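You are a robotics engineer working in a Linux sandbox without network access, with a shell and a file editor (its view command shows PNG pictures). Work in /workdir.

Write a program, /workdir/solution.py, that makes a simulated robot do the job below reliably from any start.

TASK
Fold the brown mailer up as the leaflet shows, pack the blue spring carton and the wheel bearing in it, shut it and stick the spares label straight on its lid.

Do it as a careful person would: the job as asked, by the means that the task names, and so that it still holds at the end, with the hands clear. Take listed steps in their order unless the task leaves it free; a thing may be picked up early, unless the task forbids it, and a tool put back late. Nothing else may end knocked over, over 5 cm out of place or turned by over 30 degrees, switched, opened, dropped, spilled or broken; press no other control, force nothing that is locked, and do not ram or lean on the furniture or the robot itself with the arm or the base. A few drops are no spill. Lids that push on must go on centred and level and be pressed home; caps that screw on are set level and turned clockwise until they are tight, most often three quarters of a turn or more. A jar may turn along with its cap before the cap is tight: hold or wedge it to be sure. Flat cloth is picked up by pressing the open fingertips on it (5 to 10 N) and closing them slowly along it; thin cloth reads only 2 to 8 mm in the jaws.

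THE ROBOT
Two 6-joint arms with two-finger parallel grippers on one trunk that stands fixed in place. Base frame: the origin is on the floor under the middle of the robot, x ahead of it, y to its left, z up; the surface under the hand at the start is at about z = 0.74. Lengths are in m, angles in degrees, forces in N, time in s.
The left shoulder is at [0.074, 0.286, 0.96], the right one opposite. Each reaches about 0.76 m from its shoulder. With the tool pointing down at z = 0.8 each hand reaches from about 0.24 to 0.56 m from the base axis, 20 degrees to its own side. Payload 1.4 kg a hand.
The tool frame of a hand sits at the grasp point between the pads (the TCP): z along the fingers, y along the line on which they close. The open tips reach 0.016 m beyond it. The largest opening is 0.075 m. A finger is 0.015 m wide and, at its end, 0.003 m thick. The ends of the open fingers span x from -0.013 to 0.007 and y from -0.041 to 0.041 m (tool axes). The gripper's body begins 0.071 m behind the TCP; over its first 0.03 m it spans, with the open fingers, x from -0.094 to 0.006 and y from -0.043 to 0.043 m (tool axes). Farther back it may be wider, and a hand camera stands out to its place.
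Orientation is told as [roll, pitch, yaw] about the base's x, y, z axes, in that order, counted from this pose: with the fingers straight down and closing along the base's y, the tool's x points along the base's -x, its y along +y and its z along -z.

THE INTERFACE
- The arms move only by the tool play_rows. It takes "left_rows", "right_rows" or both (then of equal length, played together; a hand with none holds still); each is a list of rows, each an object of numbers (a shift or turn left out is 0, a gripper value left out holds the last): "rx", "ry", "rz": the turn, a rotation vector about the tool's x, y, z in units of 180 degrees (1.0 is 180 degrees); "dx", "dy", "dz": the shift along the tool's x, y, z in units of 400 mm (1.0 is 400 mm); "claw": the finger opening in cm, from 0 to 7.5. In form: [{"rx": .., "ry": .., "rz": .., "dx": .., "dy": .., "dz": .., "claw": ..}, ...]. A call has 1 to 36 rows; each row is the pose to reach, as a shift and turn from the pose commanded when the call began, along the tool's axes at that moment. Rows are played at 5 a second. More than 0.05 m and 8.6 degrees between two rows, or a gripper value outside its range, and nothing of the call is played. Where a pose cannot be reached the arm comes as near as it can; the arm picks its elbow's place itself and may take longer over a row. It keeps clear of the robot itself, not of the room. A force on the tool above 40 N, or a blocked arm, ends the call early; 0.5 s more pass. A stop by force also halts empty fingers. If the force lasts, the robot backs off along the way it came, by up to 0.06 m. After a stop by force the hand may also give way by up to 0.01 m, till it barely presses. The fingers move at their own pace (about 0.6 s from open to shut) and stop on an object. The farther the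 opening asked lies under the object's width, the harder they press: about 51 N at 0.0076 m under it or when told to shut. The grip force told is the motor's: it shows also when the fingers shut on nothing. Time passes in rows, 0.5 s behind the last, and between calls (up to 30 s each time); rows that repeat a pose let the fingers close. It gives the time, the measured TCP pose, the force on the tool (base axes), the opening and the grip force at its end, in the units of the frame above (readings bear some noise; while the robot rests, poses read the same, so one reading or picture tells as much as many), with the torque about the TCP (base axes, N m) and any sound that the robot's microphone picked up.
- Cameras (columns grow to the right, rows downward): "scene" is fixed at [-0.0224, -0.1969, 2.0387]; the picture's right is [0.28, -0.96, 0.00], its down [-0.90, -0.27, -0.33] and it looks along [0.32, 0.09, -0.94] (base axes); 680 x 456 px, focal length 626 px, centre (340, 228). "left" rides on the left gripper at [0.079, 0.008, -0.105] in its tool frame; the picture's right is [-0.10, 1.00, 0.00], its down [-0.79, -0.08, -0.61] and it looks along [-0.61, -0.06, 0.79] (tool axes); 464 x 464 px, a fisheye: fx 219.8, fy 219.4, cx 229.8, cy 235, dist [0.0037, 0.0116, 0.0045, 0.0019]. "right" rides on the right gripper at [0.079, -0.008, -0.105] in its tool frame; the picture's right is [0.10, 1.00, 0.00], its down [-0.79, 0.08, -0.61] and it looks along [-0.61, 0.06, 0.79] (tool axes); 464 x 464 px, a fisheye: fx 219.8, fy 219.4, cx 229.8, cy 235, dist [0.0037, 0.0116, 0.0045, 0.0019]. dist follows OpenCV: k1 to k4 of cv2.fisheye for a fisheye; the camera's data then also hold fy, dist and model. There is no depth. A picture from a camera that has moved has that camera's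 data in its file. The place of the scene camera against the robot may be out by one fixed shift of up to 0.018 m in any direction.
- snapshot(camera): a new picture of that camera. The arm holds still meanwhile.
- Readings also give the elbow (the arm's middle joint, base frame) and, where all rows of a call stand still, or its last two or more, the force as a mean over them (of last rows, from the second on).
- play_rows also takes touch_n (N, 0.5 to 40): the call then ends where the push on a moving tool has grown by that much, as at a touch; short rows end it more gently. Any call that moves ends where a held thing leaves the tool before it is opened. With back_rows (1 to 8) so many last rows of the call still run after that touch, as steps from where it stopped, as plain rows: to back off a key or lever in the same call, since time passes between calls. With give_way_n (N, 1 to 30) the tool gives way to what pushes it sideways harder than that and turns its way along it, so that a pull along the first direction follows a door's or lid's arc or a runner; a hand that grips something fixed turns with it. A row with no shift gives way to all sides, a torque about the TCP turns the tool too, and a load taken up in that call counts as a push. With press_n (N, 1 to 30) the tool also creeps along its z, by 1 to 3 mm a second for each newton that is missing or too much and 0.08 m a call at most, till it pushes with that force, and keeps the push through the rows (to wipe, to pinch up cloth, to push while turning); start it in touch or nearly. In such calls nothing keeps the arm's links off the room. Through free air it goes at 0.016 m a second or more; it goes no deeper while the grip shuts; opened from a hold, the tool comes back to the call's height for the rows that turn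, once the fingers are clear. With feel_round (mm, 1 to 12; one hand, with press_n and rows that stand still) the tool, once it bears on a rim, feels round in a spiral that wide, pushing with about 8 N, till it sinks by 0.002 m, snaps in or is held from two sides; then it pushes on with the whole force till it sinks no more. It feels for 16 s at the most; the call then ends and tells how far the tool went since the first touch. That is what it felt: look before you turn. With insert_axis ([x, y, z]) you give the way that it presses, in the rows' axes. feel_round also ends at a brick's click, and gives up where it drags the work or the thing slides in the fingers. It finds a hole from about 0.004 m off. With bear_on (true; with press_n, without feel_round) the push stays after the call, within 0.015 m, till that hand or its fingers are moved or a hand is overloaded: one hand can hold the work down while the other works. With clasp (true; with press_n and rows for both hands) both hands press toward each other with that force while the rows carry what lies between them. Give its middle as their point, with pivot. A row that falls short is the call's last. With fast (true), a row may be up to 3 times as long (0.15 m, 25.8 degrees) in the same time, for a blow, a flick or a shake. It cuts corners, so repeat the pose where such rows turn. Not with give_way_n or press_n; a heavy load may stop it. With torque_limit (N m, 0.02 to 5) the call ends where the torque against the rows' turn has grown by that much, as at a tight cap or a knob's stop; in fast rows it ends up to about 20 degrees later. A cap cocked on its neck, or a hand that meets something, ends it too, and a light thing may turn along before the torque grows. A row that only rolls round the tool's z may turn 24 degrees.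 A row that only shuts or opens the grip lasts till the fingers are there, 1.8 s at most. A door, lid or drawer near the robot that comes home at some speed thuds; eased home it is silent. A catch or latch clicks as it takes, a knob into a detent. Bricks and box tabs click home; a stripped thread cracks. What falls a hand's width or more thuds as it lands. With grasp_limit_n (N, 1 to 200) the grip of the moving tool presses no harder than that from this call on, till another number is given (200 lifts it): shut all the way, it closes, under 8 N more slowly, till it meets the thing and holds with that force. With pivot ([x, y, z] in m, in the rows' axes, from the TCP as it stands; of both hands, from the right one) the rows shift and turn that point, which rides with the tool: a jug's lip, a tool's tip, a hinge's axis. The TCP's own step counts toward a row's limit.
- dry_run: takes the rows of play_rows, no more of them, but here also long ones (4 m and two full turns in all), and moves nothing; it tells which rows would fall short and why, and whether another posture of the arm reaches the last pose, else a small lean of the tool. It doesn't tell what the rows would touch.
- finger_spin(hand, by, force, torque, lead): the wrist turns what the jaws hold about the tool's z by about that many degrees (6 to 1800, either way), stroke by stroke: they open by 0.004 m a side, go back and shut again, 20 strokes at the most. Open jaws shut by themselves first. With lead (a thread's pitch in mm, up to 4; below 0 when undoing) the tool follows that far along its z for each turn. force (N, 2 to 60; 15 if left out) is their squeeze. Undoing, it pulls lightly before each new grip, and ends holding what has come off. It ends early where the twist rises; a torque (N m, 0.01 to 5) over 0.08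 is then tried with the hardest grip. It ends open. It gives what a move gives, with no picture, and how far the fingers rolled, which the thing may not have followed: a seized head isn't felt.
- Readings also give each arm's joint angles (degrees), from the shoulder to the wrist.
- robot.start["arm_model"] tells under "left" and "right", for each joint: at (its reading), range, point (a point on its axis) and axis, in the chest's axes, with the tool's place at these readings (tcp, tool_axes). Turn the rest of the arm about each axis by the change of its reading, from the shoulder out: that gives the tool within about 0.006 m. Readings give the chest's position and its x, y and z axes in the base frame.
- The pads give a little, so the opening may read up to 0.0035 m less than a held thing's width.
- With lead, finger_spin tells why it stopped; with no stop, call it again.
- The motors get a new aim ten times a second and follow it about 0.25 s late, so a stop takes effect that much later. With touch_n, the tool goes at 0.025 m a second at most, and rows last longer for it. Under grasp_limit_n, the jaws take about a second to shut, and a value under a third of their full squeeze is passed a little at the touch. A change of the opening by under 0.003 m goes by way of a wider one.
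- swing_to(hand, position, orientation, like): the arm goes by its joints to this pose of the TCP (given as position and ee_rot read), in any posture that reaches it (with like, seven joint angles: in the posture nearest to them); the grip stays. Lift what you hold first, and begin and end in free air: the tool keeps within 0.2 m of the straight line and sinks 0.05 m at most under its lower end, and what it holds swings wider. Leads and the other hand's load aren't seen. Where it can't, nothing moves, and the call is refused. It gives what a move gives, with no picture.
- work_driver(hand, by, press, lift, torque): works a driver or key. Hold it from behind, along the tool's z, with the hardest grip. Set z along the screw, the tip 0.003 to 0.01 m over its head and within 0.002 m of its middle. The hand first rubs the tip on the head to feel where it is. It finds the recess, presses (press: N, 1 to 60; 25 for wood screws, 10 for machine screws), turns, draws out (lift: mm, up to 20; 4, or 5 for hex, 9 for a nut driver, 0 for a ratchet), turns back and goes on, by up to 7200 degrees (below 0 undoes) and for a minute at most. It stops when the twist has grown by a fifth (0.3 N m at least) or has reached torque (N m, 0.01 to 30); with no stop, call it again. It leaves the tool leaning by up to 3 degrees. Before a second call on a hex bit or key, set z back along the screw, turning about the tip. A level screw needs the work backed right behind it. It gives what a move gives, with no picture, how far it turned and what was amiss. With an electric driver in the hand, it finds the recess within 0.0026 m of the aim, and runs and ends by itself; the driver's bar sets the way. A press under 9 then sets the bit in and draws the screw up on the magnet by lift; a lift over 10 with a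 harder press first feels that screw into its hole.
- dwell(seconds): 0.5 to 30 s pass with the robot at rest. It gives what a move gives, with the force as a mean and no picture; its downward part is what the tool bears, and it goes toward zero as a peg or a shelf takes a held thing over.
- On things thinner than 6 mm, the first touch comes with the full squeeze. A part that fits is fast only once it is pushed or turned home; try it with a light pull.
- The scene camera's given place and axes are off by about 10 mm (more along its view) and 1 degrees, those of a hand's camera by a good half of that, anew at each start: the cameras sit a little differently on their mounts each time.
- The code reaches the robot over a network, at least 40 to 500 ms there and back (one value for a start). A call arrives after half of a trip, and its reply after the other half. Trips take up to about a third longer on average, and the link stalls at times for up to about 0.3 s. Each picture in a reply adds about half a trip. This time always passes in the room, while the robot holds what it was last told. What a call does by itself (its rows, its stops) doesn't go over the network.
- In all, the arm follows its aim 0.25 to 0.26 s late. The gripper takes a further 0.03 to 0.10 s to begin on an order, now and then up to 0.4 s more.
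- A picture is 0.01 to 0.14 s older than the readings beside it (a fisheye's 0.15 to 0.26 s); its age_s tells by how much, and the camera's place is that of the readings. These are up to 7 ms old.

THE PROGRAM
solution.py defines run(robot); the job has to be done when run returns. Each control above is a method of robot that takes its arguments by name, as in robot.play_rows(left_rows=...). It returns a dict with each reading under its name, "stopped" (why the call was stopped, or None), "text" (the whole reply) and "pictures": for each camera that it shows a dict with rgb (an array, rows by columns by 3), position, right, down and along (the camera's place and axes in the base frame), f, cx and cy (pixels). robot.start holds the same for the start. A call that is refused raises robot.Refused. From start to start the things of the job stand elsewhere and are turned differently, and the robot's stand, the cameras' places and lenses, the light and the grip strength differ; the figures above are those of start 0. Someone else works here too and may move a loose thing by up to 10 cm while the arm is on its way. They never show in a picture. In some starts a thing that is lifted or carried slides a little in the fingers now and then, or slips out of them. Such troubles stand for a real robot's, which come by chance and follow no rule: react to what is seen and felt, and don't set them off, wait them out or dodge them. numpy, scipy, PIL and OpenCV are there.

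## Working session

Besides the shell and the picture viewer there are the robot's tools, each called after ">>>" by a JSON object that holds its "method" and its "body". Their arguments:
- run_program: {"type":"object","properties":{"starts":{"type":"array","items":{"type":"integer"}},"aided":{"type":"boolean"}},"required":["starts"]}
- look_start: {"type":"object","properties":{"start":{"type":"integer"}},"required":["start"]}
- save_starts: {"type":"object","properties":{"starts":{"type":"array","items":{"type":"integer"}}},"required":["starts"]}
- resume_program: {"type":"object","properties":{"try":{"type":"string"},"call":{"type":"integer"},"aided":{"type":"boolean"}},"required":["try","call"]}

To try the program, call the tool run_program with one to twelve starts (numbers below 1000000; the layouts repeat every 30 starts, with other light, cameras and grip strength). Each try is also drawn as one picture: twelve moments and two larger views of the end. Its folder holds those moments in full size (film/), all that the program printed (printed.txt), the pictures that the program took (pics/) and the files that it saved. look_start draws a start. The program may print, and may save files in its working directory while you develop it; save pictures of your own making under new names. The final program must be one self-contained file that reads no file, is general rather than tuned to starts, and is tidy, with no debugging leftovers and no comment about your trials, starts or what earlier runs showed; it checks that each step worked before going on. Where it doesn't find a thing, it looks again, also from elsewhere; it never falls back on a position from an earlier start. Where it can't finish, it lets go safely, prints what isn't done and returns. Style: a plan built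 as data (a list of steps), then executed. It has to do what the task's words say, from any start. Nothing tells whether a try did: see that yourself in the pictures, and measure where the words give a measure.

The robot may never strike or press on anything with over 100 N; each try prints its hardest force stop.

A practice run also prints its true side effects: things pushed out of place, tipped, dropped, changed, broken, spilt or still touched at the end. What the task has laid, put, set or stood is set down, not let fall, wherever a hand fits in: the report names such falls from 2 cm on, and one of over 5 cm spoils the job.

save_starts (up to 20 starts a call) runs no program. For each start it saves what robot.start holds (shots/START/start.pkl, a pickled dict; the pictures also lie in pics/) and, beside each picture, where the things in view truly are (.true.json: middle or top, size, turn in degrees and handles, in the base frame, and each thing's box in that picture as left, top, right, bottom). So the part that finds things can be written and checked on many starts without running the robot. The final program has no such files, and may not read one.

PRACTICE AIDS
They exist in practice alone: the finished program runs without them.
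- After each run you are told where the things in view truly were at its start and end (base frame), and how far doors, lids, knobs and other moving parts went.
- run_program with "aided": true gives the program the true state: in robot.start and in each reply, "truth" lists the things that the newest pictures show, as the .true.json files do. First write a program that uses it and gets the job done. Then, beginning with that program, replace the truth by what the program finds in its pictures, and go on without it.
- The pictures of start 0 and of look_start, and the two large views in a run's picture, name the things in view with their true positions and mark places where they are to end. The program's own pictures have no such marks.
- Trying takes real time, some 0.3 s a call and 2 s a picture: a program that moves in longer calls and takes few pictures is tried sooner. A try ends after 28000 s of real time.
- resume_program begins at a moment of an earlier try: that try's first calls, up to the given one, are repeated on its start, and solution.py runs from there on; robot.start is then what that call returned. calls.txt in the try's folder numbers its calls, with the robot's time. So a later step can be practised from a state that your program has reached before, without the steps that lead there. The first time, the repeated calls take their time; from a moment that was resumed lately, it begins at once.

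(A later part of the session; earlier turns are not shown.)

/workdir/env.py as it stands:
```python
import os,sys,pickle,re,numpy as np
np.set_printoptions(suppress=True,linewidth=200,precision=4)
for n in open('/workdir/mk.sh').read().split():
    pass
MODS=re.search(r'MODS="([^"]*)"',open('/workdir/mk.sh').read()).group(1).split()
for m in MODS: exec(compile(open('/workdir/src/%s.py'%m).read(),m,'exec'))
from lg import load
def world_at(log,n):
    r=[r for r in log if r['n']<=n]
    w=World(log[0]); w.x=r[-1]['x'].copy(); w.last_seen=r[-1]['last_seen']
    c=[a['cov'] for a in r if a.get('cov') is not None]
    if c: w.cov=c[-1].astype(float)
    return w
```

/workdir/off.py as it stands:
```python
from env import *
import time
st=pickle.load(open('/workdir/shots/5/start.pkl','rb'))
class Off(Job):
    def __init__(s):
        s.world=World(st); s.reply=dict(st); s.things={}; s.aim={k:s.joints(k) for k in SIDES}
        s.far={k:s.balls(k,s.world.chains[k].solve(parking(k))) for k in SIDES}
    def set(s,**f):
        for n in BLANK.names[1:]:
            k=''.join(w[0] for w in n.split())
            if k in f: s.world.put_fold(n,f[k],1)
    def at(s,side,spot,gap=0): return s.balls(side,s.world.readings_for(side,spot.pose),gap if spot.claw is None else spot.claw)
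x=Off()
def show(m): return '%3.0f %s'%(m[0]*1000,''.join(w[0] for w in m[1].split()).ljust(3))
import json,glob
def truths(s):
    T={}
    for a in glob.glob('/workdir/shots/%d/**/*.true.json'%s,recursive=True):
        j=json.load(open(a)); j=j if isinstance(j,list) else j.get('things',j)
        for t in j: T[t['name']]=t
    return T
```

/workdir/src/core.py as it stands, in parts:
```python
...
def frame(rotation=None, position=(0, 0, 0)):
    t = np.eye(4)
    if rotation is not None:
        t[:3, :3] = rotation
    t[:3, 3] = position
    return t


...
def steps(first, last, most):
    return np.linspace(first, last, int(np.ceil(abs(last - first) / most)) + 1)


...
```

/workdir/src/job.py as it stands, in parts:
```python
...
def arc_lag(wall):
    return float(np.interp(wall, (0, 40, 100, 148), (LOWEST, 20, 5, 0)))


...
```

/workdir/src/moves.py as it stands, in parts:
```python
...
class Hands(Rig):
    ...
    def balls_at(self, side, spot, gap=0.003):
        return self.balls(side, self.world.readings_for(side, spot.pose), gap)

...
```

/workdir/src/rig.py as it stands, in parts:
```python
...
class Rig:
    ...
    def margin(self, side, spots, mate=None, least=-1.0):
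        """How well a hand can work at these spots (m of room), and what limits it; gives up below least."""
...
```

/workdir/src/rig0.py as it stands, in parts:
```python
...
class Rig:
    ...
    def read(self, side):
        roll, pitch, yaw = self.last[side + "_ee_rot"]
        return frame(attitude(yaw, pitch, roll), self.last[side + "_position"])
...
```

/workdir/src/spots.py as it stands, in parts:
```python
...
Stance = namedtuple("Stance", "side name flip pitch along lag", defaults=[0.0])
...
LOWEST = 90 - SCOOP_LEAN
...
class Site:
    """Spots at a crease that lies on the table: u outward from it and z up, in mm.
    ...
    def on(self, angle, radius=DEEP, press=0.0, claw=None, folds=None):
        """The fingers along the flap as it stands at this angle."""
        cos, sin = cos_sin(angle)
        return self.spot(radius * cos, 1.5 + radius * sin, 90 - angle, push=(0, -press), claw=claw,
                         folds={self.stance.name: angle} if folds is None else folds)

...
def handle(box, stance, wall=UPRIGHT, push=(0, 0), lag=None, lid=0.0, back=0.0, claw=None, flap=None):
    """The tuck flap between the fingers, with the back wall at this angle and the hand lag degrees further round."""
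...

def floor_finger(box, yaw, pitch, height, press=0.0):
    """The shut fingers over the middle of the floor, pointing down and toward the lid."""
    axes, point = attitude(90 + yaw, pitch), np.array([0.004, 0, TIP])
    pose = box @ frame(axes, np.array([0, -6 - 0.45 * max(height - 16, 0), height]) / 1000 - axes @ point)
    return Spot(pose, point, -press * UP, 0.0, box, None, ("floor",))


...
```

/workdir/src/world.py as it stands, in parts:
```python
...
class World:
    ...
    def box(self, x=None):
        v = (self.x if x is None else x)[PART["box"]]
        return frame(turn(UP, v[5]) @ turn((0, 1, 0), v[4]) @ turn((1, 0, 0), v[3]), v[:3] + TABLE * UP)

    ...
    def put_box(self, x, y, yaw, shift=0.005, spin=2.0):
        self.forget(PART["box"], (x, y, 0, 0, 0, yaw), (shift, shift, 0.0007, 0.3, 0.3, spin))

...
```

>>> {"method": "run_program", "body": {"starts": [5,35,65,95,125,155], "aided": true}}

```text
start 5: the program ran to its end; ended at 311 s after 104 calls; force stops 0; side effects: none; picture: runs/024_start5/film.png
truly, at the start (base frame, m): brown mailer middle [0.385, 0.005, 0.741], turned 9.0 degrees; blue spring carton middle [0.534, 0.252, 0.749], turned 119.0 degrees; brown mailer inside top [0.384, 0.008, 0.743], turned 9.0 degrees; wheel bearing middle [0.501, 0.423, 0.748], turned -44.0 degrees; spares label middle [0.414, -0.232, 0.815], turned -107.0 degrees; brown mailer left front ear middle [0.285, -0.097, 0.741], turned to -0.0 degrees (shut 90.0, open 0.0); brown mailer left outer wall middle [0.263, -0.015, 0.741], turned to -0.0 degrees (shut 90.0, open 0.0); brown mailer left wall top middle [0.231, -0.02, 0.741], turned to -0.0 degrees (shut 90.0, open 0.0); brown mailer left inner wall middle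 [0.199, -0.025, 0.741], turned to -0.0 degrees (shut 90.0, open 0.0); brown mailer front wall middle [0.398, -0.08, 0.741], turned to 0.0 degrees (shut 90.0, open 0.0); brown mailer left back ear middle [0.258, 0.07, 0.741], turned to 0.0 degrees (shut 90.0, open 0.0); label feeder middle [0.45, -0.243, 0.777], turned -107.0 degrees; brown mailer back wall middle [0.371, 0.09, 0.741], turned to -0.0 degrees (shut 90.0, open 0.0); brown mailer tuck flap middle [0.345, 0.253, 0.741], turned to -0.0 degrees (shut 90.0, open 0.0); brown mailer right front ear middle [0.511, -0.061, 0.741], turned to -0.0 degrees (shut 90.0, open 0.0); brown mailer left lid wing middle [0.255, 0.157, 0.741], turned to 0.0 degrees (shut 90.0, open 0.0)
truly, at the end (base frame, m): brown mailer middle [0.375, 0.085, 0.773], turned -25.0 degrees; blue spring carton middle [0.313, 0.497, 0.749], turned -120.0 degrees; brown mailer inside top [0.377, 0.089, 0.772], turned -25.0 degrees; wheel bearing middle [0.303, 0.593, 0.748], turned 60.0 degrees; spares label middle [0.414, -0.232, 0.815], turned -107.0 degrees; brown mailer left front ear middle [0.256, 0.101, 0.83], turned to -7.2 degrees (shut 90.0, open 0.0); brown mailer front wall middle [0.361, 0.055, 0.83], turned to 85.9 degrees (shut 90.0, open 0.0); brown mailer left outer wall middle [0.264, 0.138, 0.773], turned to 0.0 degrees (shut 90.0, open 0.0); brown mailer left wall top middle [0.234, 0.152, 0.773], turned to -1.6 degrees (shut 90.0, open 0.0); brown mailer left inner wall middle [0.205, 0.165, 0.772], turned to -1.2 degrees (shut 90.0, open 0.0); brown mailer left back ear middle [0.303, 0.202, 0.742], turned to 0.4 degrees (shut 90.0, open 0.0); brown mailer back wall middle [0.408, 0.155, 0.742], turned to 33.3 degrees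 (shut 90.0, open 0.0); brown mailer right front ear middle [0.464, 0.005, 0.829], turned to -2.0 degrees (shut 90.0, open 0.0); brown mailer right outer wall middle [0.486, 0.033, 0.773], turned to 0.2 degrees (shut 90.0, open 0.0); brown mailer right wall top middle [0.516, 0.019, 0.773], turned to 1.0 degrees (shut 90.0, open 0.0); brown mailer right back ear middle [0.511, 0.104, 0.742], turned to 0.1 degrees (shut 90.0, open 0.0)
truly, parts that move: brown mailer left front ear turns from 90 (shut) to 0 (open) degrees: -0 at the start, -18.4 to 0.2 on the way, -7.2 at the end; brown mailer left outer wall turns from 90 (shut) to 0 (open) degrees: -0 at the start, -0.1 to 0.5 on the way, 0 at the end; brown mailer left wall top turns from 90 (shut) to 0 (open) degrees: -0 at the start, -1.7 to 0.1 on the way, -1.6 at the end; brown mailer left inner wall turns from 90 (shut) to 0 (open) degrees: -0 at the start, -1.3 to -0 on the way, -1.2 at the end; brown mailer front wall turns from 90 (shut) to 0 (open) degrees: 0 at the start, 0 to 144.5 on the way, 85.9 at the end; brown mailer left back ear turns from 90 (shut) to 0 (open) degrees: 0 at the start, 0 to 0.4 on the way, 0.4 at the end; brown mailer back wall turns from 90 (shut) to 0 (open) degrees: -0 at the start, -0.1 to 79 on the way, 33.3 at the end; brown mailer tuck flap turns from 90 (shut) to 0 (open) degrees: -0 at the start, -0 to 109.6 on the way, 53.5 at the end

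start 35: the program ran to its end; ended at 302 s after 112 calls; force stops 0; side effects: sp box left inner is still touched; picture: runs/024_start35/film.png
truly, at the start (base frame, m): brown mailer middle [0.385, 0.005, 0.741], turned 9.0 degrees; blue spring carton middle [0.534, 0.252, 0.749], turned 119.0 degrees; brown mailer inside top [0.384, 0.008, 0.743], turned 9.0 degrees; wheel bearing middle [0.501, 0.423, 0.748], turned -44.0 degrees; spares label middle [0.414, -0.232, 0.815], turned -107.0 degrees; brown mailer left outer wall middle [0.263, -0.015, 0.741], turned to -0.0 degrees (shut 90.0, open 0.0); brown mailer left front ear middle [0.285, -0.097, 0.741], turned to -0.0 degrees (shut 90.0, open 0.0); brown mailer left wall top middle [0.231, -0.02, 0.741], turned to -0.0 degrees (shut 90.0, open 0.0); brown mailer left inner wall middle [0.199, -0.025, 0.741], turned to -0.0 degrees (shut 90.0, open 0.0); brown mailer front wall middle [0.398, -0.08, 0.741], turned to 0.0 degrees (shut 90.0, open 0.0); brown mailer left back ear middle [0.258, 0.07, 0.741], turned to 0.0 degrees (shut 90.0, open 0.0); brown mailer left lid wing middle [0.255, 0.157, 0.741], turned to 0.0 degrees (shut 90.0, open 0.0); brown mailer lid middle [0.357, 0.173, 0.741], turned to -0.0 degrees (shut 90.0, open 0.0); brown mailer tuck flap middle [0.345, 0.253, 0.741], turned to -0.0 degrees (shut 90.0, open 0.0); brown mailer back wall middle [0.371, 0.09, 0.741], turned to -0.0 degrees (shut 90.0, open 0.0); brown mailer right lid wing middle [0.46, 0.19, 0.741], turned to 0.0 degrees (shut 90.0, open 0.0)
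truly, at the end (base frame, m): brown mailer middle [0.367, 0.078, 0.771], turned -26.0 degrees; blue spring carton middle [0.312, 0.496, 0.749], turned -120.0 degrees; brown mailer inside top [0.369, 0.082, 0.77], turned -26.0 degrees; wheel bearing middle [0.303, 0.591, 0.748], turned 61.0 degrees; spares label middle [0.414, -0.232, 0.815], turned -107.0 degrees; brown mailer left front ear middle [0.247, 0.093, 0.827], turned to -8.3 degrees (shut 90.0, open 0.0); brown mailer front wall middle [0.352, 0.047, 0.826], turned to 86.2 degrees (shut 90.0, open 0.0); brown mailer left outer wall middle [0.257, 0.132, 0.771], turned to -0.0 degrees (shut 90.0, open 0.0); brown mailer left wall top middle [0.227, 0.146, 0.771], turned to -1.7 degrees (shut 90.0, open 0.0); brown mailer left inner wall middle [0.198, 0.16, 0.769], turned to -1.4 degrees (shut 90.0, open 0.0); brown mailer right front ear middle [0.455, -0.005, 0.826], turned to -2.8 degrees (shut 90.0, open 0.0); brown mailer left back ear middle [0.297, 0.197, 0.743], turned to 0.2 degrees (shut 90.0, open 0.0); brown mailer back wall middle [0.401, 0.149, 0.743], turned to 33.1 degrees (shut 90.0, open 0.0); brown mailer right outer wall middle [0.478, 0.025, 0.771], turned to 0.2 degrees (shut 90.0, open 0.0); brown mailer right wall top middle [0.508, 0.01, 0.771], turned to 0.9 degrees (shut 90.0, open 0.0); brown mailer right back ear middle [0.504, 0.097, 0.743], turned to 0.2 degrees (shut 90.0, open 0.0)
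truly, parts that move: brown mailer left outer wall turns from 90 (shut) to 0 (open) degrees: -0 at the start, -0.4 to 0.4 on the way, -0 at the end; brown mailer left front ear turns from 90 (shut) to 0 (open) degrees: -0 at the start, -19.8 to 0.1 on the way, -8.3 at the end; brown mailer left wall top turns from 90 (shut) to 0 (open) degrees: -0 at the start, -1.8 to -0 on the way, -1.7 at the end; brown mailer left inner wall turns from 90 (shut) to 0 (open) degrees: -0 at the start, -1.4 to -0 on the way, -1.4 at the end; brown mailer front wall turns from 90 (shut) to 0 (open) degrees: 0 at the start, 0 to 145.1 on the way, 86.2 at the end; brown mailer left back ear turns from 90 (shut) to 0 (open) degrees: 0 at the start, 0 to 0.2 on the way, 0.2 at the end; brown mailer left lid wing turns from 90 (shut) to 0 (open) degrees: 0 at the start, 0 to 0.3 on the way, 0.3 at the end; brown mailer lid turns from 90 (shut) to 0 (open) degrees: -0 at the start, -0.2 to 7.9 on the way, -0.2 at the end

start 65: the program ran to its end; ended at 131 s after 67 calls; force stops 0; side effects: none; picture: runs/024_start65/film.png
truly, at the start (base frame, m): brown mailer middle [0.385, 0.005, 0.741], turned 9.0 degrees; blue spring carton middle [0.534, 0.252, 0.749], turned 119.0 degrees; brown mailer inside top [0.384, 0.008, 0.743], turned 9.0 degrees; wheel bearing middle [0.501, 0.423, 0.748], turned -44.0 degrees; spares label middle [0.414, -0.232, 0.815], turned -107.0 degrees; brown mailer left front ear middle [0.285, -0.097, 0.741], turned to -0.0 degrees (shut 90.0, open 0.0); brown mailer left lid wing middle [0.255, 0.157, 0.741], turned to 0.0 degrees (shut 90.0, open 0.0); brown mailer left outer wall middle [0.263, -0.015, 0.741], turned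 to -0.0 degrees (shut 90.0, open 0.0); brown mailer lid middle [0.357, 0.173, 0.741], turned to -0.0 degrees (shut 90.0, open 0.0); brown mailer left wall top middle [0.231, -0.02, 0.741], turned to -0.0 degrees (shut 90.0, open 0.0); brown mailer left inner wall middle [0.199, -0.025, 0.741], turned to -0.0 degrees (shut 90.0, open 0.0); brown mailer left back ear middle [0.258, 0.07, 0.741], turned to 0.0 degrees (shut 90.0, open 0.0); brown mailer back wall middle [0.371, 0.09, 0.741], turned to -0.0 degrees (shut 90.0, open 0.0); brown mailer tuck flap middle [0.345, 0.253, 0.741], turned to -0.0 degrees (shut 90.0, open 0.0); brown mailer front wall middle [0.398, -0.08, 0.741], turned to 0.0 degrees (shut 90.0, open 0.0); brown mailer right lid wing middle [0.46, 0.19, 0.741], turned to 0.0 degrees (shut 90.0, open 0.0)
truly, at the end (base frame, m): brown mailer middle [0.388, -0.018, 0.742], turned 11.0 degrees; brown mailer inside top [0.388, -0.014, 0.743], turned 11.0 degrees; spares label middle [0.414, -0.232, 0.815], turned -107.0 degrees; brown mailer tuck flap middle [0.344, 0.219, 0.763], turned to 53.0 degrees (shut 90.0, open 0.0); brown mailer lid middle [0.357, 0.15, 0.742], turned to 0.3 degrees (shut 90.0, open 0.0); brown mailer right lid wing middle [0.459, 0.17, 0.742], turned to 0.1 degrees (shut 90.0, open 0.0); brown mailer left lid wing middle [0.255, 0.131, 0.742], turned to 0.3 degrees (shut 90.0, open 0.0); brown mailer back wall middle [0.372, 0.067, 0.741], turned to 0.0 degrees (shut 90.0, open 0.0); brown mailer right back ear middle [0.486, 0.087, 0.742], turned to 0.2 degrees (shut 90.0, open 0.0); brown mailer left back ear middle [0.26, 0.044, 0.742], turned to 0.0 degrees (shut 90.0, open 0.0); label feeder middle [0.45, -0.243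, 0.777], turned -107.0 degrees; brown mailer right outer wall middle [0.509, 0.005, 0.742], turned to -0.0 degrees (shut 90.0, open 0.0); brown mailer left outer wall middle [0.267, -0.04, 0.742], turned to 0.0 degrees (shut 90.0, open 0.0); brown mailer right wall top middle [0.542, 0.011, 0.742], turned to 0.0 degrees (shut 90.0, open 0.0); brown mailer left wall top middle [0.235, -0.046, 0.742], turned to -0.0 degrees (shut 90.0, open 0.0); brown mailer right inner wall middle [0.573, 0.017, 0.742], turned to 0.0 degrees (shut 90.0, open 0.0)
truly, parts that move: brown mailer left front ear turns from 90 (shut) to 0 (open) degrees: -0 at the start, -0 to -0 on the way, -0 at the end; brown mailer left lid wing turns from 90 (shut) to 0 (open) degrees: 0 at the start, 0 to 0.3 on the way, 0.3 at the end; brown mailer left outer wall turns from 90 (shut) to 0 (open) degrees: -0 at the start, -0 to -0 on the way, 0 at the end; brown mailer lid turns from 90 (shut) to 0 (open) degrees: -0 at the start, -0 to 2.7 on the way, 0.3 at the end; brown mailer left wall top turns from 90 (shut) to 0 (open) degrees: -0 at the start, -0 to -0 on the way, -0 at the end; brown mailer left inner wall turns from 90 (shut) to 0 (open) degrees: -0 at the start, -0 to -0 on the way, -0 at the end; brown mailer left back ear turns from 90 (shut) to 0 (open) degrees: 0 at the start, 0 to 0 on the way, 0 at the end; brown mailer back wall turns from 90 (shut) to 0 (open) degrees: -0 at the start, -0 to 0.1 on the way, 0 at the end

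start 95: the program ran to its end; ended at 70 s after 53 calls; force stops 0; side effects: none; picture: runs/024_start95/film.png
truly, at the start (base frame, m): brown mailer middle [0.385, 0.005, 0.741], turned 9.0 degrees; blue spring carton middle [0.534, 0.252, 0.749], turned 119.0 degrees; brown mailer inside top [0.384, 0.008, 0.743], turned 9.0 degrees; wheel bearing middle [0.501, 0.423, 0.748], turned -44.0 degrees; spares label middle [0.414, -0.232, 0.815], turned -107.0 degrees; brown mailer left front ear middle [0.285, -0.097, 0.741], turned to -0.0 degrees (shut 90.0, open 0.0); brown mailer front wall middle [0.398, -0.08, 0.741], turned to 0.0 degrees (shut 90.0, open 0.0); brown mailer left outer wall middle [0.263, -0.015, 0.741], turned to -0.0 degrees (shut 90.0, open 0.0); brown mailer left wall top middle [0.231, -0.02, 0.741], turned to -0.0 degrees (shut 90.0, open 0.0); brown mailer left inner wall middle [0.199, -0.025, 0.741], turned to -0.0 degrees (shut 90.0, open 0.0); label feeder middle [0.45, -0.243, 0.777], turned -107.0 degrees; brown mailer left back ear middle [0.258, 0.07, 0.741], turned to 0.0 degrees (shut 90.0, open 0.0); brown mailer right front ear middle [0.511, -0.061, 0.741], turned to -0.0 degrees (shut 90.0, open 0.0); brown mailer back wall middle [0.371, 0.09, 0.741], turned to -0.0 degrees (shut 90.0, open 0.0); brown mailer right outer wall middle [0.506, 0.024, 0.741], turned to -0.0 degrees (shut 90.0, open 0.0); brown mailer right wall top middle [0.538, 0.029, 0.741], turned to 0.0 degrees (shut 90.0, open 0.0)
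truly, at the end (base frame, m): brown mailer middle [0.373, -0.004, 0.741], turned 8.0 degrees; blue spring carton middle [0.534, 0.252, 0.749], turned 119.0 degrees; brown mailer inside top [0.372, 0.0, 0.743], turned 8.0 degrees; wheel bearing middle [0.501, 0.423, 0.748], turned -44.0 degrees; spares label middle [0.427, -0.02, 0.744], turned -67.0 degrees; label feeder middle [0.45, -0.243, 0.777], turned -107.0 degrees; brown mailer tuck flap middle [0.338, 0.245, 0.742], turned to 0.0 degrees (shut 90.0, open 0.0); brown mailer lid middle [0.349, 0.165, 0.742], turned to 0.0 degrees (shut 90.0, open 0.0); brown mailer right lid wing middle [0.452, 0.18, 0.742], turned to 0.0 degrees (shut 90.0, open 0.0); brown mailer left lid wing middle [0.247, 0.152, 0.742], turned to 0.0 degrees (shut 90.0, open 0.0); brown mailer left front ear middle [0.271, -0.103, 0.742], turned to 0.1 degrees (shut 90.0, open 0.0)
truly, parts that move: brown mailer left front ear turns from 90 (shut) to 0 (open) degrees: -0 at the start, -0 to 0.1 on the way, 0.1 at the end; brown mailer front wall turns from 90 (shut) to 0 (open) degrees: 0 at the start, 0 to 0.9 on the way, 0.9 at the end; brown mailer left outer wall turns from 90 (shut) to 0 (open) degrees: -0 at the start, -0 to -0 on the way, 0 at the end; brown mailer left wall top turns from 90 (shut) to 0 (open) degrees: -0 at the start, -0 to -0 on the way, -0 at the end; brown mailer left inner wall turns from 90 (shut) to 0 (open) degrees: -0 at the start, -0 to -0 on the way, -0 at the end; brown mailer left back ear turns from 90 (shut) to 0 (open) degrees: 0 at the start, 0 to 0 on the way, 0 at the end; brown mailer right front ear turns from 90 (shut) to 0 (open) degrees: -0 at the start, -0 to -0 on the way, 0 at the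 end; brown mailer back wall turns from 90 (shut) to 0 (open) degrees: -0 at the start, -0.6 to -0 on the way, -0 at the end

start 125: the program ran to its end; ended at 71 s after 53 calls; force stops 0; side effects: none; picture: runs/024_start125/film.png
truly, at the start (base frame, m): brown mailer middle [0.385, 0.005, 0.741], turned 9.0 degrees; blue spring carton middle [0.534, 0.252, 0.749], turned 119.0 degrees; brown mailer inside top [0.384, 0.008, 0.743], turned 9.0 degrees; wheel bearing middle [0.501, 0.423, 0.748], turned -44.0 degrees; spares label middle [0.414, -0.232, 0.815], turned -107.0 degrees; brown mailer left front ear middle [0.285, -0.097, 0.741], turned to -0.0 degrees (shut 90.0, open 0.0); brown mailer front wall middle [0.398, -0.08, 0.741], turned to 0.0 degrees (shut 90.0, open 0.0); brown mailer left outer wall middle [0.263, -0.015, 0.741], turned to -0.0 degrees (shut 90.0, open 0.0); brown mailer left wall top middle [0.231, -0.02, 0.741], turned to -0.0 degrees (shut 90.0, open 0.0); label feeder middle [0.45, -0.243, 0.777], turned -107.0 degrees; brown mailer left inner wall middle [0.199, -0.025, 0.741], turned to -0.0 degrees (shut 90.0, open 0.0); brown mailer left back ear middle [0.258, 0.07, 0.741], turned to 0.0 degrees (shut 90.0, open 0.0); brown mailer right front ear middle [0.511, -0.061, 0.741], turned to -0.0 degrees (shut 90.0, open 0.0); brown mailer back wall middle [0.371, 0.09, 0.741], turned to -0.0 degrees (shut 90.0, open 0.0); brown mailer right outer wall middle [0.506, 0.024, 0.741], turned to -0.0 degrees (shut 90.0, open 0.0); brown mailer right wall top middle [0.538, 0.029, 0.741], turned to 0.0 degrees (shut 90.0, open 0.0)
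truly, at the end (base frame, m): brown mailer middle [0.379, -0.007, 0.741], turned 7.0 degrees; brown mailer inside top [0.379, -0.003, 0.743], turned 7.0 degrees; spares label middle [0.435, -0.02, 0.744], turned -46.0 degrees; brown mailer tuck flap middle [0.347, 0.242, 0.741], turned to -0.0 degrees (shut 90.0, open 0.0); label feeder middle [0.45, -0.243, 0.777], turned -107.0 degrees; brown mailer lid middle [0.358, 0.162, 0.741], turned to -0.0 degrees (shut 90.0, open 0.0); brown mailer left lid wing middle [0.255, 0.149, 0.742], turned to 0.0 degrees (shut 90.0, open 0.0)
truly, parts that move: brown mailer left front ear turns from 90 (shut) to 0 (open) degrees: -0 at the start, -0 to -0 on the way, 0 at the end; brown mailer front wall turns from 90 (shut) to 0 (open) degrees: 0 at the start, 0 to 0.3 on the way, 0.3 at the end; brown mailer left outer wall turns from 90 (shut) to 0 (open) degrees: -0 at the start, -0 to -0 on the way, 0 at the end; brown mailer left wall top turns from 90 (shut) to 0 (open) degrees: -0 at the start, -0 to -0 on the way, -0 at the end; brown mailer left inner wall turns from 90 (shut) to 0 (open) degrees: -0 at the start, -0 to -0 on the way, -0 at the end; brown mailer left back ear turns from 90 (shut) to 0 (open) degrees: 0 at the start, 0 to 0 on the way, 0 at the end; brown mailer right front ear turns from 90 (shut) to 0 (open) degrees: -0 at the start, -0 to -0 on the way, 0 at the end; brown mailer back wall turns from 90 (shut) to 0 (open) degrees: -0 at the start, -0 to -0 on the way, 0 at the end

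start 155: the program ran to its end; ended at 72 s after 53 calls; force stops 0; side effects: none; picture: runs/024_start155/film.png
truly, at the start (base frame, m): brown mailer middle [0.385, 0.005, 0.741], turned 9.0 degrees; blue spring carton middle [0.534, 0.252, 0.749], turned 119.0 degrees; brown mailer inside top [0.384, 0.008, 0.743], turned 9.0 degrees; wheel bearing middle [0.501, 0.423, 0.748], turned -44.0 degrees; spares label middle [0.414, -0.232, 0.815], turned -107.0 degrees; brown mailer tuck flap middle [0.345, 0.253, 0.741], turned to -0.0 degrees (shut 90.0, open 0.0); brown mailer left outer wall middle [0.263, -0.015, 0.741], turned to -0.0 degrees (shut 90.0, open 0.0); brown mailer left front ear middle [0.285, -0.097, 0.741], turned to -0.0 degrees (shut 90.0, open 0.0); brown mailer left wall top middle [0.231, -0.02, 0.741], turned to -0.0 degrees (shut 90.0, open 0.0); brown mailer left inner wall middle [0.199, -0.025, 0.741], turned to -0.0 degrees (shut 90.0, open 0.0); brown mailer lid middle [0.357, 0.173, 0.741], turned to -0.0 degrees (shut 90.0, open 0.0); brown mailer left lid wing middle [0.255, 0.157, 0.741], turned to 0.0 degrees (shut 90.0, open 0.0); brown mailer front wall middle [0.398, -0.08, 0.741], turned to 0.0 degrees (shut 90.0, open 0.0); brown mailer left back ear middle [0.258, 0.07, 0.741], turned to 0.0 degrees (shut 90.0, open 0.0); brown mailer right lid wing middle [0.46, 0.19, 0.741], turned to 0.0 degrees (shut 90.0, open 0.0); brown mailer back wall middle [0.371, 0.09, 0.741], turned to -0.0 degrees (shut 90.0, open 0.0)
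truly, at the end (base frame, m): brown mailer middle [0.388, -0.007, 0.741], turned 8.0 degrees; blue spring carton middle [0.534, 0.252, 0.749], turned 119.0 degrees; brown mailer inside top [0.388, -0.003, 0.743], turned 8.0 degrees; wheel bearing middle [0.501, 0.423, 0.748], turned -44.0 degrees; spares label middle [0.449, -0.021, 0.743], turned -20.0 degrees; label feeder middle [0.45, -0.243, 0.777], turned -107.0 degrees; brown mailer tuck flap middle [0.353, 0.242, 0.742], turned to 0.0 degrees (shut 90.0, open 0.0); brown mailer lid middle [0.365, 0.162, 0.742], turned to 0.0 degrees (shut 90.0, open 0.0); brown mailer right lid wing middle [0.467, 0.177, 0.742], turned to 0.0 degrees (shut 90.0, open 0.0); brown mailer left lid wing middle [0.262, 0.148, 0.742], turned to 0.4 degrees (shut 90.0, open 0.0); brown mailer left front ear middle [0.286, -0.107, 0.742], turned to 0.5 degrees (shut 90.0, open 0.0)
truly, parts that move: brown mailer tuck flap turns from 90 (shut) to 0 (open) degrees: -0 at the start, -0 to -0 on the way, 0 at the end; brown mailer left outer wall turns from 90 (shut) to 0 (open) degrees: -0 at the start, -0 to 0.6 on the way, 0.1 at the end; brown mailer left front ear turns from 90 (shut) to 0 (open) degrees: -0 at the start, -0 to 0.5 on the way, 0.5 at the end; brown mailer left wall top turns from 90 (shut) to 0 (open) degrees: -0 at the start, -0 to -0 on the way, -0 at the end; brown mailer left inner wall turns from 90 (shut) to 0 (open) degrees: -0 at the start, -0 to -0 on the way, -0 at the end; brown mailer lid turns from 90 (shut) to 0 (open) degrees: -0 at the start, -0 to -0 on the way, 0 at the end; brown mailer left lid wing turns from 90 (shut) to 0 (open) degrees: 0 at the start, 0 to 0.4 on the way, 0.4 at the end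; brown mailer front wall turns from 90 (shut) to 0 (open) degrees: 0 at the start, 0 to 0.1 on the way, 0.1 at the end
```

```bash
cd /workdir; tail -14 runs/024_start5/notes.txt; echo; tail -22 runs/024_start65/notes.txt | cut -c1-150; echo; grep -v TIGHT runs/024_start95/notes.txt | cut -c1-170 | sed "s/'//g; s/foot_top_z/z/; s/centre: //"
```

```text
96 raise_b L[-4 146 132]g2/50F[-2 6 6] bw=42 l=6 tf=110 row=0 box 322 -70 -21
97 dwell
98 raise_b L[2 151 190]g2/50F[-1 0 -1] l=1 tf=53 box 359 62 -22 tilt11
99 raise_b L[-27 132 223]g36/0F[1 0 -1] bw=33 lwt=-2 rfe=-2 box 363 69 -22 tilt31
99 chose place_for ((0.41 0.19 -84) (left tuck flap -1 30 35 45)) 12 right lid wing
101 look l 36 182 [-2 -20 0]
101 TIGHT l -14 trunk grasp
102 !! left hand row 3 (row 3: the arm would meet the robot's body; short by 0.006 m an
102 grasp L[-54 -67 70]g30/0F[0 -1 0] tf=21 box 375 85 -25 tilt33
102 TIGHT l -14 trunk grasp
103 !! left hand row 1 (row 1: the arm would meet the robot's body; short by 0.02 m and
103 grasp L[-55 -67 69]g0/38F[0 -1 0] tilt33
103 FAIL the left hand missed the front wall
104 look s 73 276

45 prise L[-1 251 -1]g74/0F[0 -1 19]
46 prise L[-1 248 -1]g56/4F[0 -1 19] box 384 14 9
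47 prise L[-1 241 3]g42/4F[-2 2 17] tf=63
48 prise L[-1 228 4]g14/1F[-3 1 13] tf=106
49 prise L[-2 222 42]g74/0F[0 0 0] tf=53 box 385 5 10
50 look l 92 151 [2 3 -1] dbox -1 -0 0.2 tf-42
52 look l 184 230 [0 0 0] dbox -1 -0 0.2 tf-44
53 scoop L[-1 278 17]g32/0F[2 2 -2]
54 look l 175 220 [0 0 0] dbox -1 -0 0.2 tf-44
55 scoop L[-3 254 17]g34/2F[1 2 -1] box 386 -3 10
56 scoop L[-2 260 23]g0/34F[0 0 -1]
57 scoop L[-4 280 52]g36/0F[1 0 -1] box 387 -7 10
58 look l 194 243 [3 14 0] dbox 0 -2 0.6 tf-44
60 look l 184 230 [0 0 0] dbox 0 -2 0.6 tf-44
61 scoop L[-2 279 19]g30/0F[0 1 0]
62 look l 176 220 [0 0 0] dbox 0 -2 0.5 tf-44
63 scoop L[-3 256 16]g30/0F[1 0 -1] box 388 -11 10
64 scoop L[-3 260 25]g0/38F[0 0 -2]
65 scoop L[-1 280 50]g36/0F[0 0 0] box 388 -18 11
66 look l 188 240 [1 12 0] dbox 1 -2 0.5 tf-44
66 FAIL the tuck flap stays flat
67 look s 237 298 dbox 1 -2 0.5 tf-44

3 look r 167 194 [-7 -13 3]
5 look r 128 134 [-2 -1 -1]
5 chose label_test 1 15 joint 3
7 look r 121 210 [2 -2 -4]
9 in R[-38 -225 78]g30/0F[-2 0 2] box 385 5 9
11 in {[0.414, -0.232, 0.815], yaw: -107.0, tilt: 0, z: [0.814, 0.816]}
12 shut R[-37 -225 87]g0/48F[-3 2 4]
14 shut {[0.416, -0.233, 0.823], yaw: -108.0, tilt: 1, z: [0.815, 0.831]}
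15 pull R[-58 -213 105]g0/48F[2 1 -2]
17 pull {[0.393, -0.226, 0.832], yaw: -108.0, tilt: 19, z: [0.815, 0.848]}
18 pull2 R[-75 -208 143]g0/48F[1 0 -2]
20 pull2 {[0.37, -0.221, 0.857], yaw: -108.0, tilt: 38, z: [0.829, 0.884]}
24 over {[0.439, -0.013, 0.811], yaw: -67.0, tilt: 38, z: [0.783, 0.838]}
26 z50 R[21 -24 55]g0/47F[-1 -1 1]
28 z50 {[0.438, -0.011, 0.772], yaw: -66.0, tilt: 38, z: [0.743, 0.8]}
29 z25 R[20 -25 30]g0/47F[-1 -1 1]
31 z25 {[0.442, -0.011, 0.759], yaw: -66.0, tilt: 18, z: [0.743, 0.776]}
32 z8 R[19 -25 17]g0/48F[-1 -1 3] box 388 7 9
34 z8 {[0.446, -0.008, 0.753], yaw: -66.0, tilt: 2, z: [0.743, 0.764]}
36 label_t L[71 -11 18]g0/34F[-1 1 1]
37 press L[69 -11 7]g0/34F[0 0 7]
39 press {[0.446, -0.008, 0.753], yaw: -66.0, tilt: 1, z: [0.743, 0.763]}
40 open R[20 -24 19]g16/0F[0 -1 0]
42 open {[0.444, -0.009, 0.751], yaw: -66.0, tilt: 0, z: [0.743, 0.758]}
43 away R[-23 -37 20]g16/0F[1 1 -2]
45 away {[0.443, -0.01, 0.744], yaw: -66.0, tilt: 0, z: [0.743, 0.745]}
46 label_t R[-43 -41 132]g16/0F[-2 -3 0]
49 wipe L[30 -14 29]g0/34F[1 0 -1] box 373 -4 8
51 wiped {[0.427, -0.02, 0.744], yaw: -67.0, tilt: 0, z: [0.743, 0.745]}
53 look s 271 301
```

```bash
cd /workdir; cat > mont.py <<'E'
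import sys,glob,cv2,numpy as np
# mont.py run cam first last cols size [x0 y0 x1 y1]
run,cam,a,b,cols,size=sys.argv[1:7]; crop=list(map(int,sys.argv[7:11]))
fs=[f for f in sorted(glob.glob(f'/workdir/runs/{run}/pics/*_{cam}.png')) if int(a)<=int(f.split('/')[-1].split('_')[0])<=int(b)]
ims=[]
for f in fs:
    im=cv2.imread(f)
    if crop: im=im[crop[1]:crop[3],crop[0]:crop[2]]
    k=int(size)/im.shape[1]; im=cv2.resize(im,None,fx=k,fy=k,interpolation=cv2.INTER_AREA if k<1 else cv2.INTER_CUBIC); cv2.putText(im,f.split('/')[-1][:-4],(3,14),0,.45,(0,0,255),1); ims.append(im)
cols=int(cols); ims+=[ims[0]*0]*(-len(ims)%cols)
cv2.imwrite('/workdir/v/a.png',np.vstack([np.hstack(ims[i:i+cols]) for i in range(0,len(ims),cols)]))
E
python mont.py 024_start95 left 8 60 4 250 110 90 350 300
```

```text
(no output)
```

View /workdir/v/a.png

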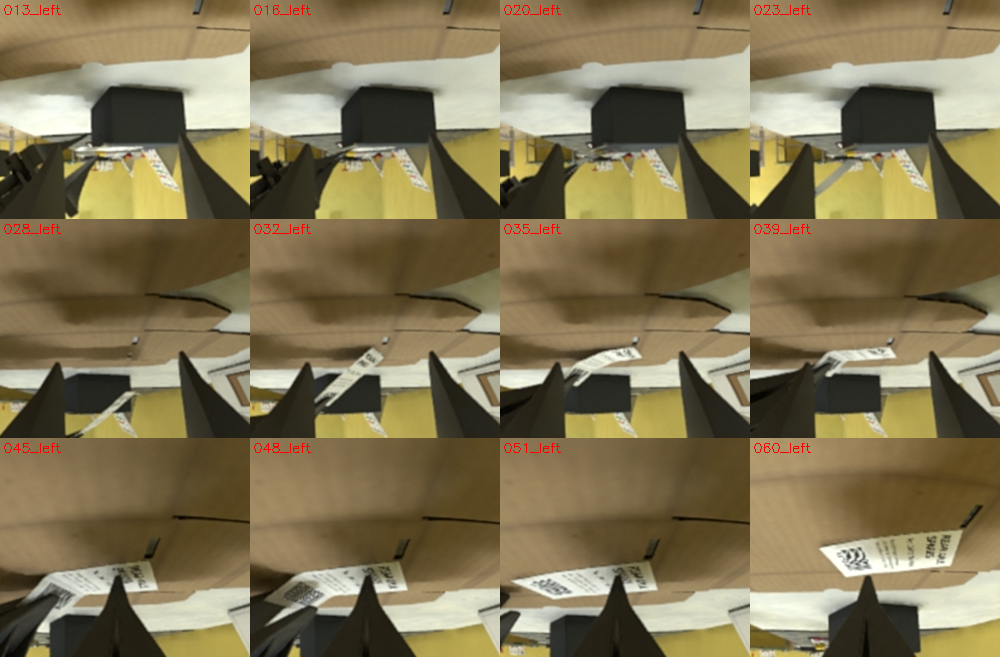

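```bash
cd /workdir; grep -n "raise_b" runs/024_start5/notes.txt | cut -d: -f2- | head -12; grep "raise_b" runs/024_start35/notes.txt | sed -n 4,9p; echo; sed -n '/chose pick_up/,/^49 /p' runs/024_start65/notes.txt | cut -c1-120; grep -c prise runs/024_start5/notes.txt runs/024_start35/notes.txt; grep -h "wiped\|shut {\|over {" runs/024_start1[25]5/notes.txt | cut -c1-130
```

```text
81 chose raise_back (left tuck flap 1 -38 0 0.0) 25 joint 5
86 chose raise_back (0 -34) 16 front wall
89 raise_b R[2 -8 18]g0/39F[-1 -3 0] fw=86
91 raise_b R[-2 -11 0]g0/39F[-1 0 9]
92 raise_b L[-3 80 197]g2/50F[3 0 -1] bw=76 l=8 tf=9
93 raise_b L[-5 69 195]g2/50F[4 3 3] bw=79
94 raise_b R[23 56 53]g0/39F[0 2 0] bw=53 l=4 tf=32 row=2 box 356 80 -22 tilt5
96 raise_b L[-4 146 132]g2/50F[-2 6 6] bw=42 l=6 tf=110 row=0 box 322 -70 -21
98 raise_b L[2 151 190]g2/50F[-1 0 -1] l=1 tf=53 box 359 62 -22 tilt11
99 raise_b L[-27 132 223]g36/0F[1 0 -1] bw=33 lwt=-2 rfe=-2 box 363 69 -22 tilt31
99 raise_b R[0 -9 1]g0/35F[1 2 9]
100 raise_b L[-3 80 198]g2/50F[1 1 -2] bw=76 l=8 tf=8 box 407 142 -20
101 raise_b L[-6 68 196]g2/50F[3 2 7] bw=79
102 raise_b R[21 61 51]g0/34F[0 3 -1] fw=86 bw=51 l=4 tf=33 row=2 box 357 72 -21 tilt6
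104 raise_b L[-3 145 134]g2/50F[-3 8 6] fw=88 bw=42 l=6 tf=110 row=1 box 324 -74 -20
106 raise_b L[2 151 191]g2/50F[0 0 0] fw=86 l=1 tf=53 box 361 59 -21 tilt11

17 chose pick_up (left tuck flap 1 -5 0 0.0) 36 softness
19 look l 110 163 [2 2 -2] dbox -0 0 0.2
20 prise L[-1 252 -2]g74/0F[1 -3 19]
21 prise L[-2 251 -2]g65/14F[1 -1 18] box 384 8 9
22 prise L[-2 248 5]g64/13F[1 3 19] tf=14
23 prise L[-2 248 9]g56/9F[3 1 19] tf=24
24 prise L[-3 243 46]g74/0F[1 1 0] tf=7
25 look l 103 153 [1 -1 0] dbox -1 -2 0.2
27 look l 95 171 [-1 -2 0] dbox -0 -0 0.3
28 prise L[-4 250 -2]g74/0F[0 -3 18]
29 prise L[-5 250 -2]g66/13F[0 -1 18] box 383 11 9
30 prise L[-5 247 5]g66/14F[0 1 20] tf=20
31 prise L[-4 248 11]g57/4F[-2 2 11] tf=33
32 prise L[-8 240 47]g74/0F[0 1 -1] tf=12
33 look l 113 154 [1 -2 0] dbox -1 -1 0.1
35 look l 189 229 [0 -2 1] dbox -0 -1 0.4
36 scoop L[-1 278 16]g32/0F[1 2 -2]
37 look l 177 219 [1 1 -1] dbox -1 -1 0.4
38 scoop L[-4 255 16]g30/0F[0 0 0] box 384 5 9
39 scoop L[-2 255 30]g3/51F[0 -1 0] l=3 tf=32 box 386 4 9
40 scoop L[-2 238 40]g2/50F[-1 1 3] l=0 tf=70 box 385 8 9
41 scoop L[-3 280 49]g36/0F[0 0 -1] tf=34
42 look l 198 243 [-1 1 0] dbox 1 1 0.3 tf-31
44 look l 76 169 [1 1 0] dbox 0 1 0.3 tf-32
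45 prise L[-1 251 -1]g74/0F[0 -1 19]
46 prise L[-1 248 -1]g56/4F[0 -1 19] box 384 14 9
47 prise L[-1 241 3]g42/4F[-2 2 17] tf=63
48 prise L[-1 228 4]g14/1F[-3 1 13] tf=106
49 prise L[-2 222 42]g74/0F[0 0 0] tf=53 box 385 5 10
runs/024_start5/notes.txt:20
runs/024_start35/notes.txt:25
14 shut {'centre': [0.423, -0.231, 0.827], 'yaw': -106.0, 'tilt': 0, 'foot_top_z': [0.815, 0.84]}
24 over {'centre': [0.434, -0.014, 0.804], 'yaw': -44.0, 'tilt': 61, 'foot_top_z': [0.765, 0.843]}
51 wiped {'centre': [0.435, -0.02, 0.744], 'yaw': -46.0, 'tilt': 0, 'foot_top_z': [0.743, 0.745]}
14 shut {'centre': [0.423, -0.234, 0.826], 'yaw': -106.0, 'tilt': 1, 'foot_top_z': [0.815, 0.836]}
24 over {'centre': [0.446, -0.015, 0.803], 'yaw': -19.0, 'tilt': 49, 'foot_top_z': [0.77, 0.837]}
51 wiped {'centre': [0.449, -0.021, 0.743], 'yaw': -20.0, 'tilt': 0, 'foot_top_z': [0.743, 0.744]}
```

```bash
cd /workdir; cat > t_d.py <<'E'
from off import *
x.world.put_box(.40,.14,-20); x.set(fw=88,bw=93,l=6,tf=5,rfe=-8,rbe=0); box=x.world.box()
def ff(yaw,p,h,px,py):
    s=floor_finger(box,yaw,p,h,9*(h<4)); s.pose=frame(None,box[:3,:3]@(px/1000,py/1000,0))@s.pose; return s
out=[]
for al in (0,-30):
  st=Stance('left','tuck flap',1,-38,al); mate=x.balls_at('left',handle(box,st,97,lag=5))
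  for yaw,p,px,py in product((0,-20,20,40),(-30,-36,-42),(0,35),(0,15)):
    m=[x.margin('right',[ff(yaw,p,h,px,py)],mate) for h in (3,80)]
    out.append((min(m),al,yaw,p,px,py,[show(k) for k in m]))
for o in sorted(out,reverse=True)[:8]: print(o[1:])
E
python t_d.py
```

```text
(-30, 0, -36, 35, 0, [' 14 fw ', '  9 oa '])
(-30, 0, -42, 35, 0, ['  9 fw ', ' 21 oa '])
(0, 20, -42, 35, 0, ['  9 fw ', ' 19 oa '])
(-30, 20, -42, 35, 0, ['  9 fw ', ' 32 tf '])
(-30, 20, -42, 0, 0, ['  9 fw ', ' 15 oa '])
(-30, 0, -42, 35, 15, [' 11 fw ', '  7 oa '])
(-30, 20, -36, 35, 0, ['  7 l  ', ' 19 tf '])
(-30, 40, -42, 0, 0, ['  6 l  ', ' 17 oa '])
```

```bash
cd /workdir; python - <<'E'
p='/workdir/src/spots.py'; s=open(p).read()
s=s.replace("def floor_finger(box, yaw, pitch, height, press=0.0):","def floor_finger(box, yaw, pitch, along, height, press=0.0):")
s=s.replace("np.array([0, -6 - 0.45 * max(height - 16, 0), height])","np.array([along, -6 - 0.6 * max(height - 16, 0), height])")
open(p,'w').write(s)
E
cat > t_d.py <<'E'
from off import *
for B in ((.40,.14,-20),(.44,.14,-20),(.37,.14,-20)):
 x.world.put_box(*B); x.set(fw=88,bw=88,l=7,tf=5,rfe=-8,rbe=0); box=x.world.box()
 out=[]
 for al in (0,-30,-50):
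  st=Stance('left','tuck flap',1,-38,al); mate=x.balls_at('left',handle(box,st,93,lag=4))
  for yaw,p,px in product((0,-12,12),(-30,-34,-38),(15,40)):
    m=[x.margin('right',[floor_finger(box,yaw,p,px,h,9*(h<4))],mate) for h in (3,75)]
    out.append((min(m),al,yaw,p,px,[show(k) for k in m]))
 for o in sorted(out,reverse=True)[:4]: print(B,o[1:])
 print([show(x.margin('left',[Site(box,s).on(LOWEST, 74)] + [handle(box, s, a, lag=arc_lag(a)) for a in steps(0, 148, 30)])) for s in [Stance('left','tuck flap',1,p,al) for al in (-30,-50) for p in (-30,-38)]])
E
python t_d.py
```

```text
(0.4, 0.14, -20) (-30, 0, -30, 40, [' 18 l  ', ' 21 oa '])
(0.4, 0.14, -20) (-50, 0, -30, 40, [' 18 l  ', ' 32 fw '])
(0.4, 0.14, -20) (-50, 0, -30, 15, [' 18 tf ', ' 17 oa '])
(0.4, 0.14, -20) (-30, 0, -34, 40, [' 16 fw ', ' 29 oa '])
['  0 j4 ', '  5 t  ', ' -1 t  ', '-11 t  ']
(0.44, 0.14, -20) (-30, 0, -30, 40, [' 18 l  ', ' 22 oa '])
(0.44, 0.14, -20) (-50, 0, -30, 40, [' 18 l  ', ' 32 fw '])
(0.44, 0.14, -20) (-50, 0, -30, 15, [' 18 l  ', ' 18 oa '])
(0.44, 0.14, -20) (-30, 0, -34, 40, [' 16 fw ', ' 29 oa '])
['-22 j4 ', ' 23 j4 ', '-26 j4 ', ' 24 j4 ']
(0.37, 0.14, -20) (-30, 0, -30, 40, [' 18 tf ', ' 21 oa '])
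(0.37, 0.14, -20) (-50, 0, -30, 40, [' 18 tf ', ' 32 fw '])
(0.37, 0.14, -20) (-30, 0, -34, 40, [' 16 fw ', ' 30 oa '])
(0.37, 0.14, -20) (-50, 0, -34, 40, [' 16 fw ', ' 32 fw '])
[' -3 t  ', '-14 t  ', ' -3 t  ', '-14 t  ']
```

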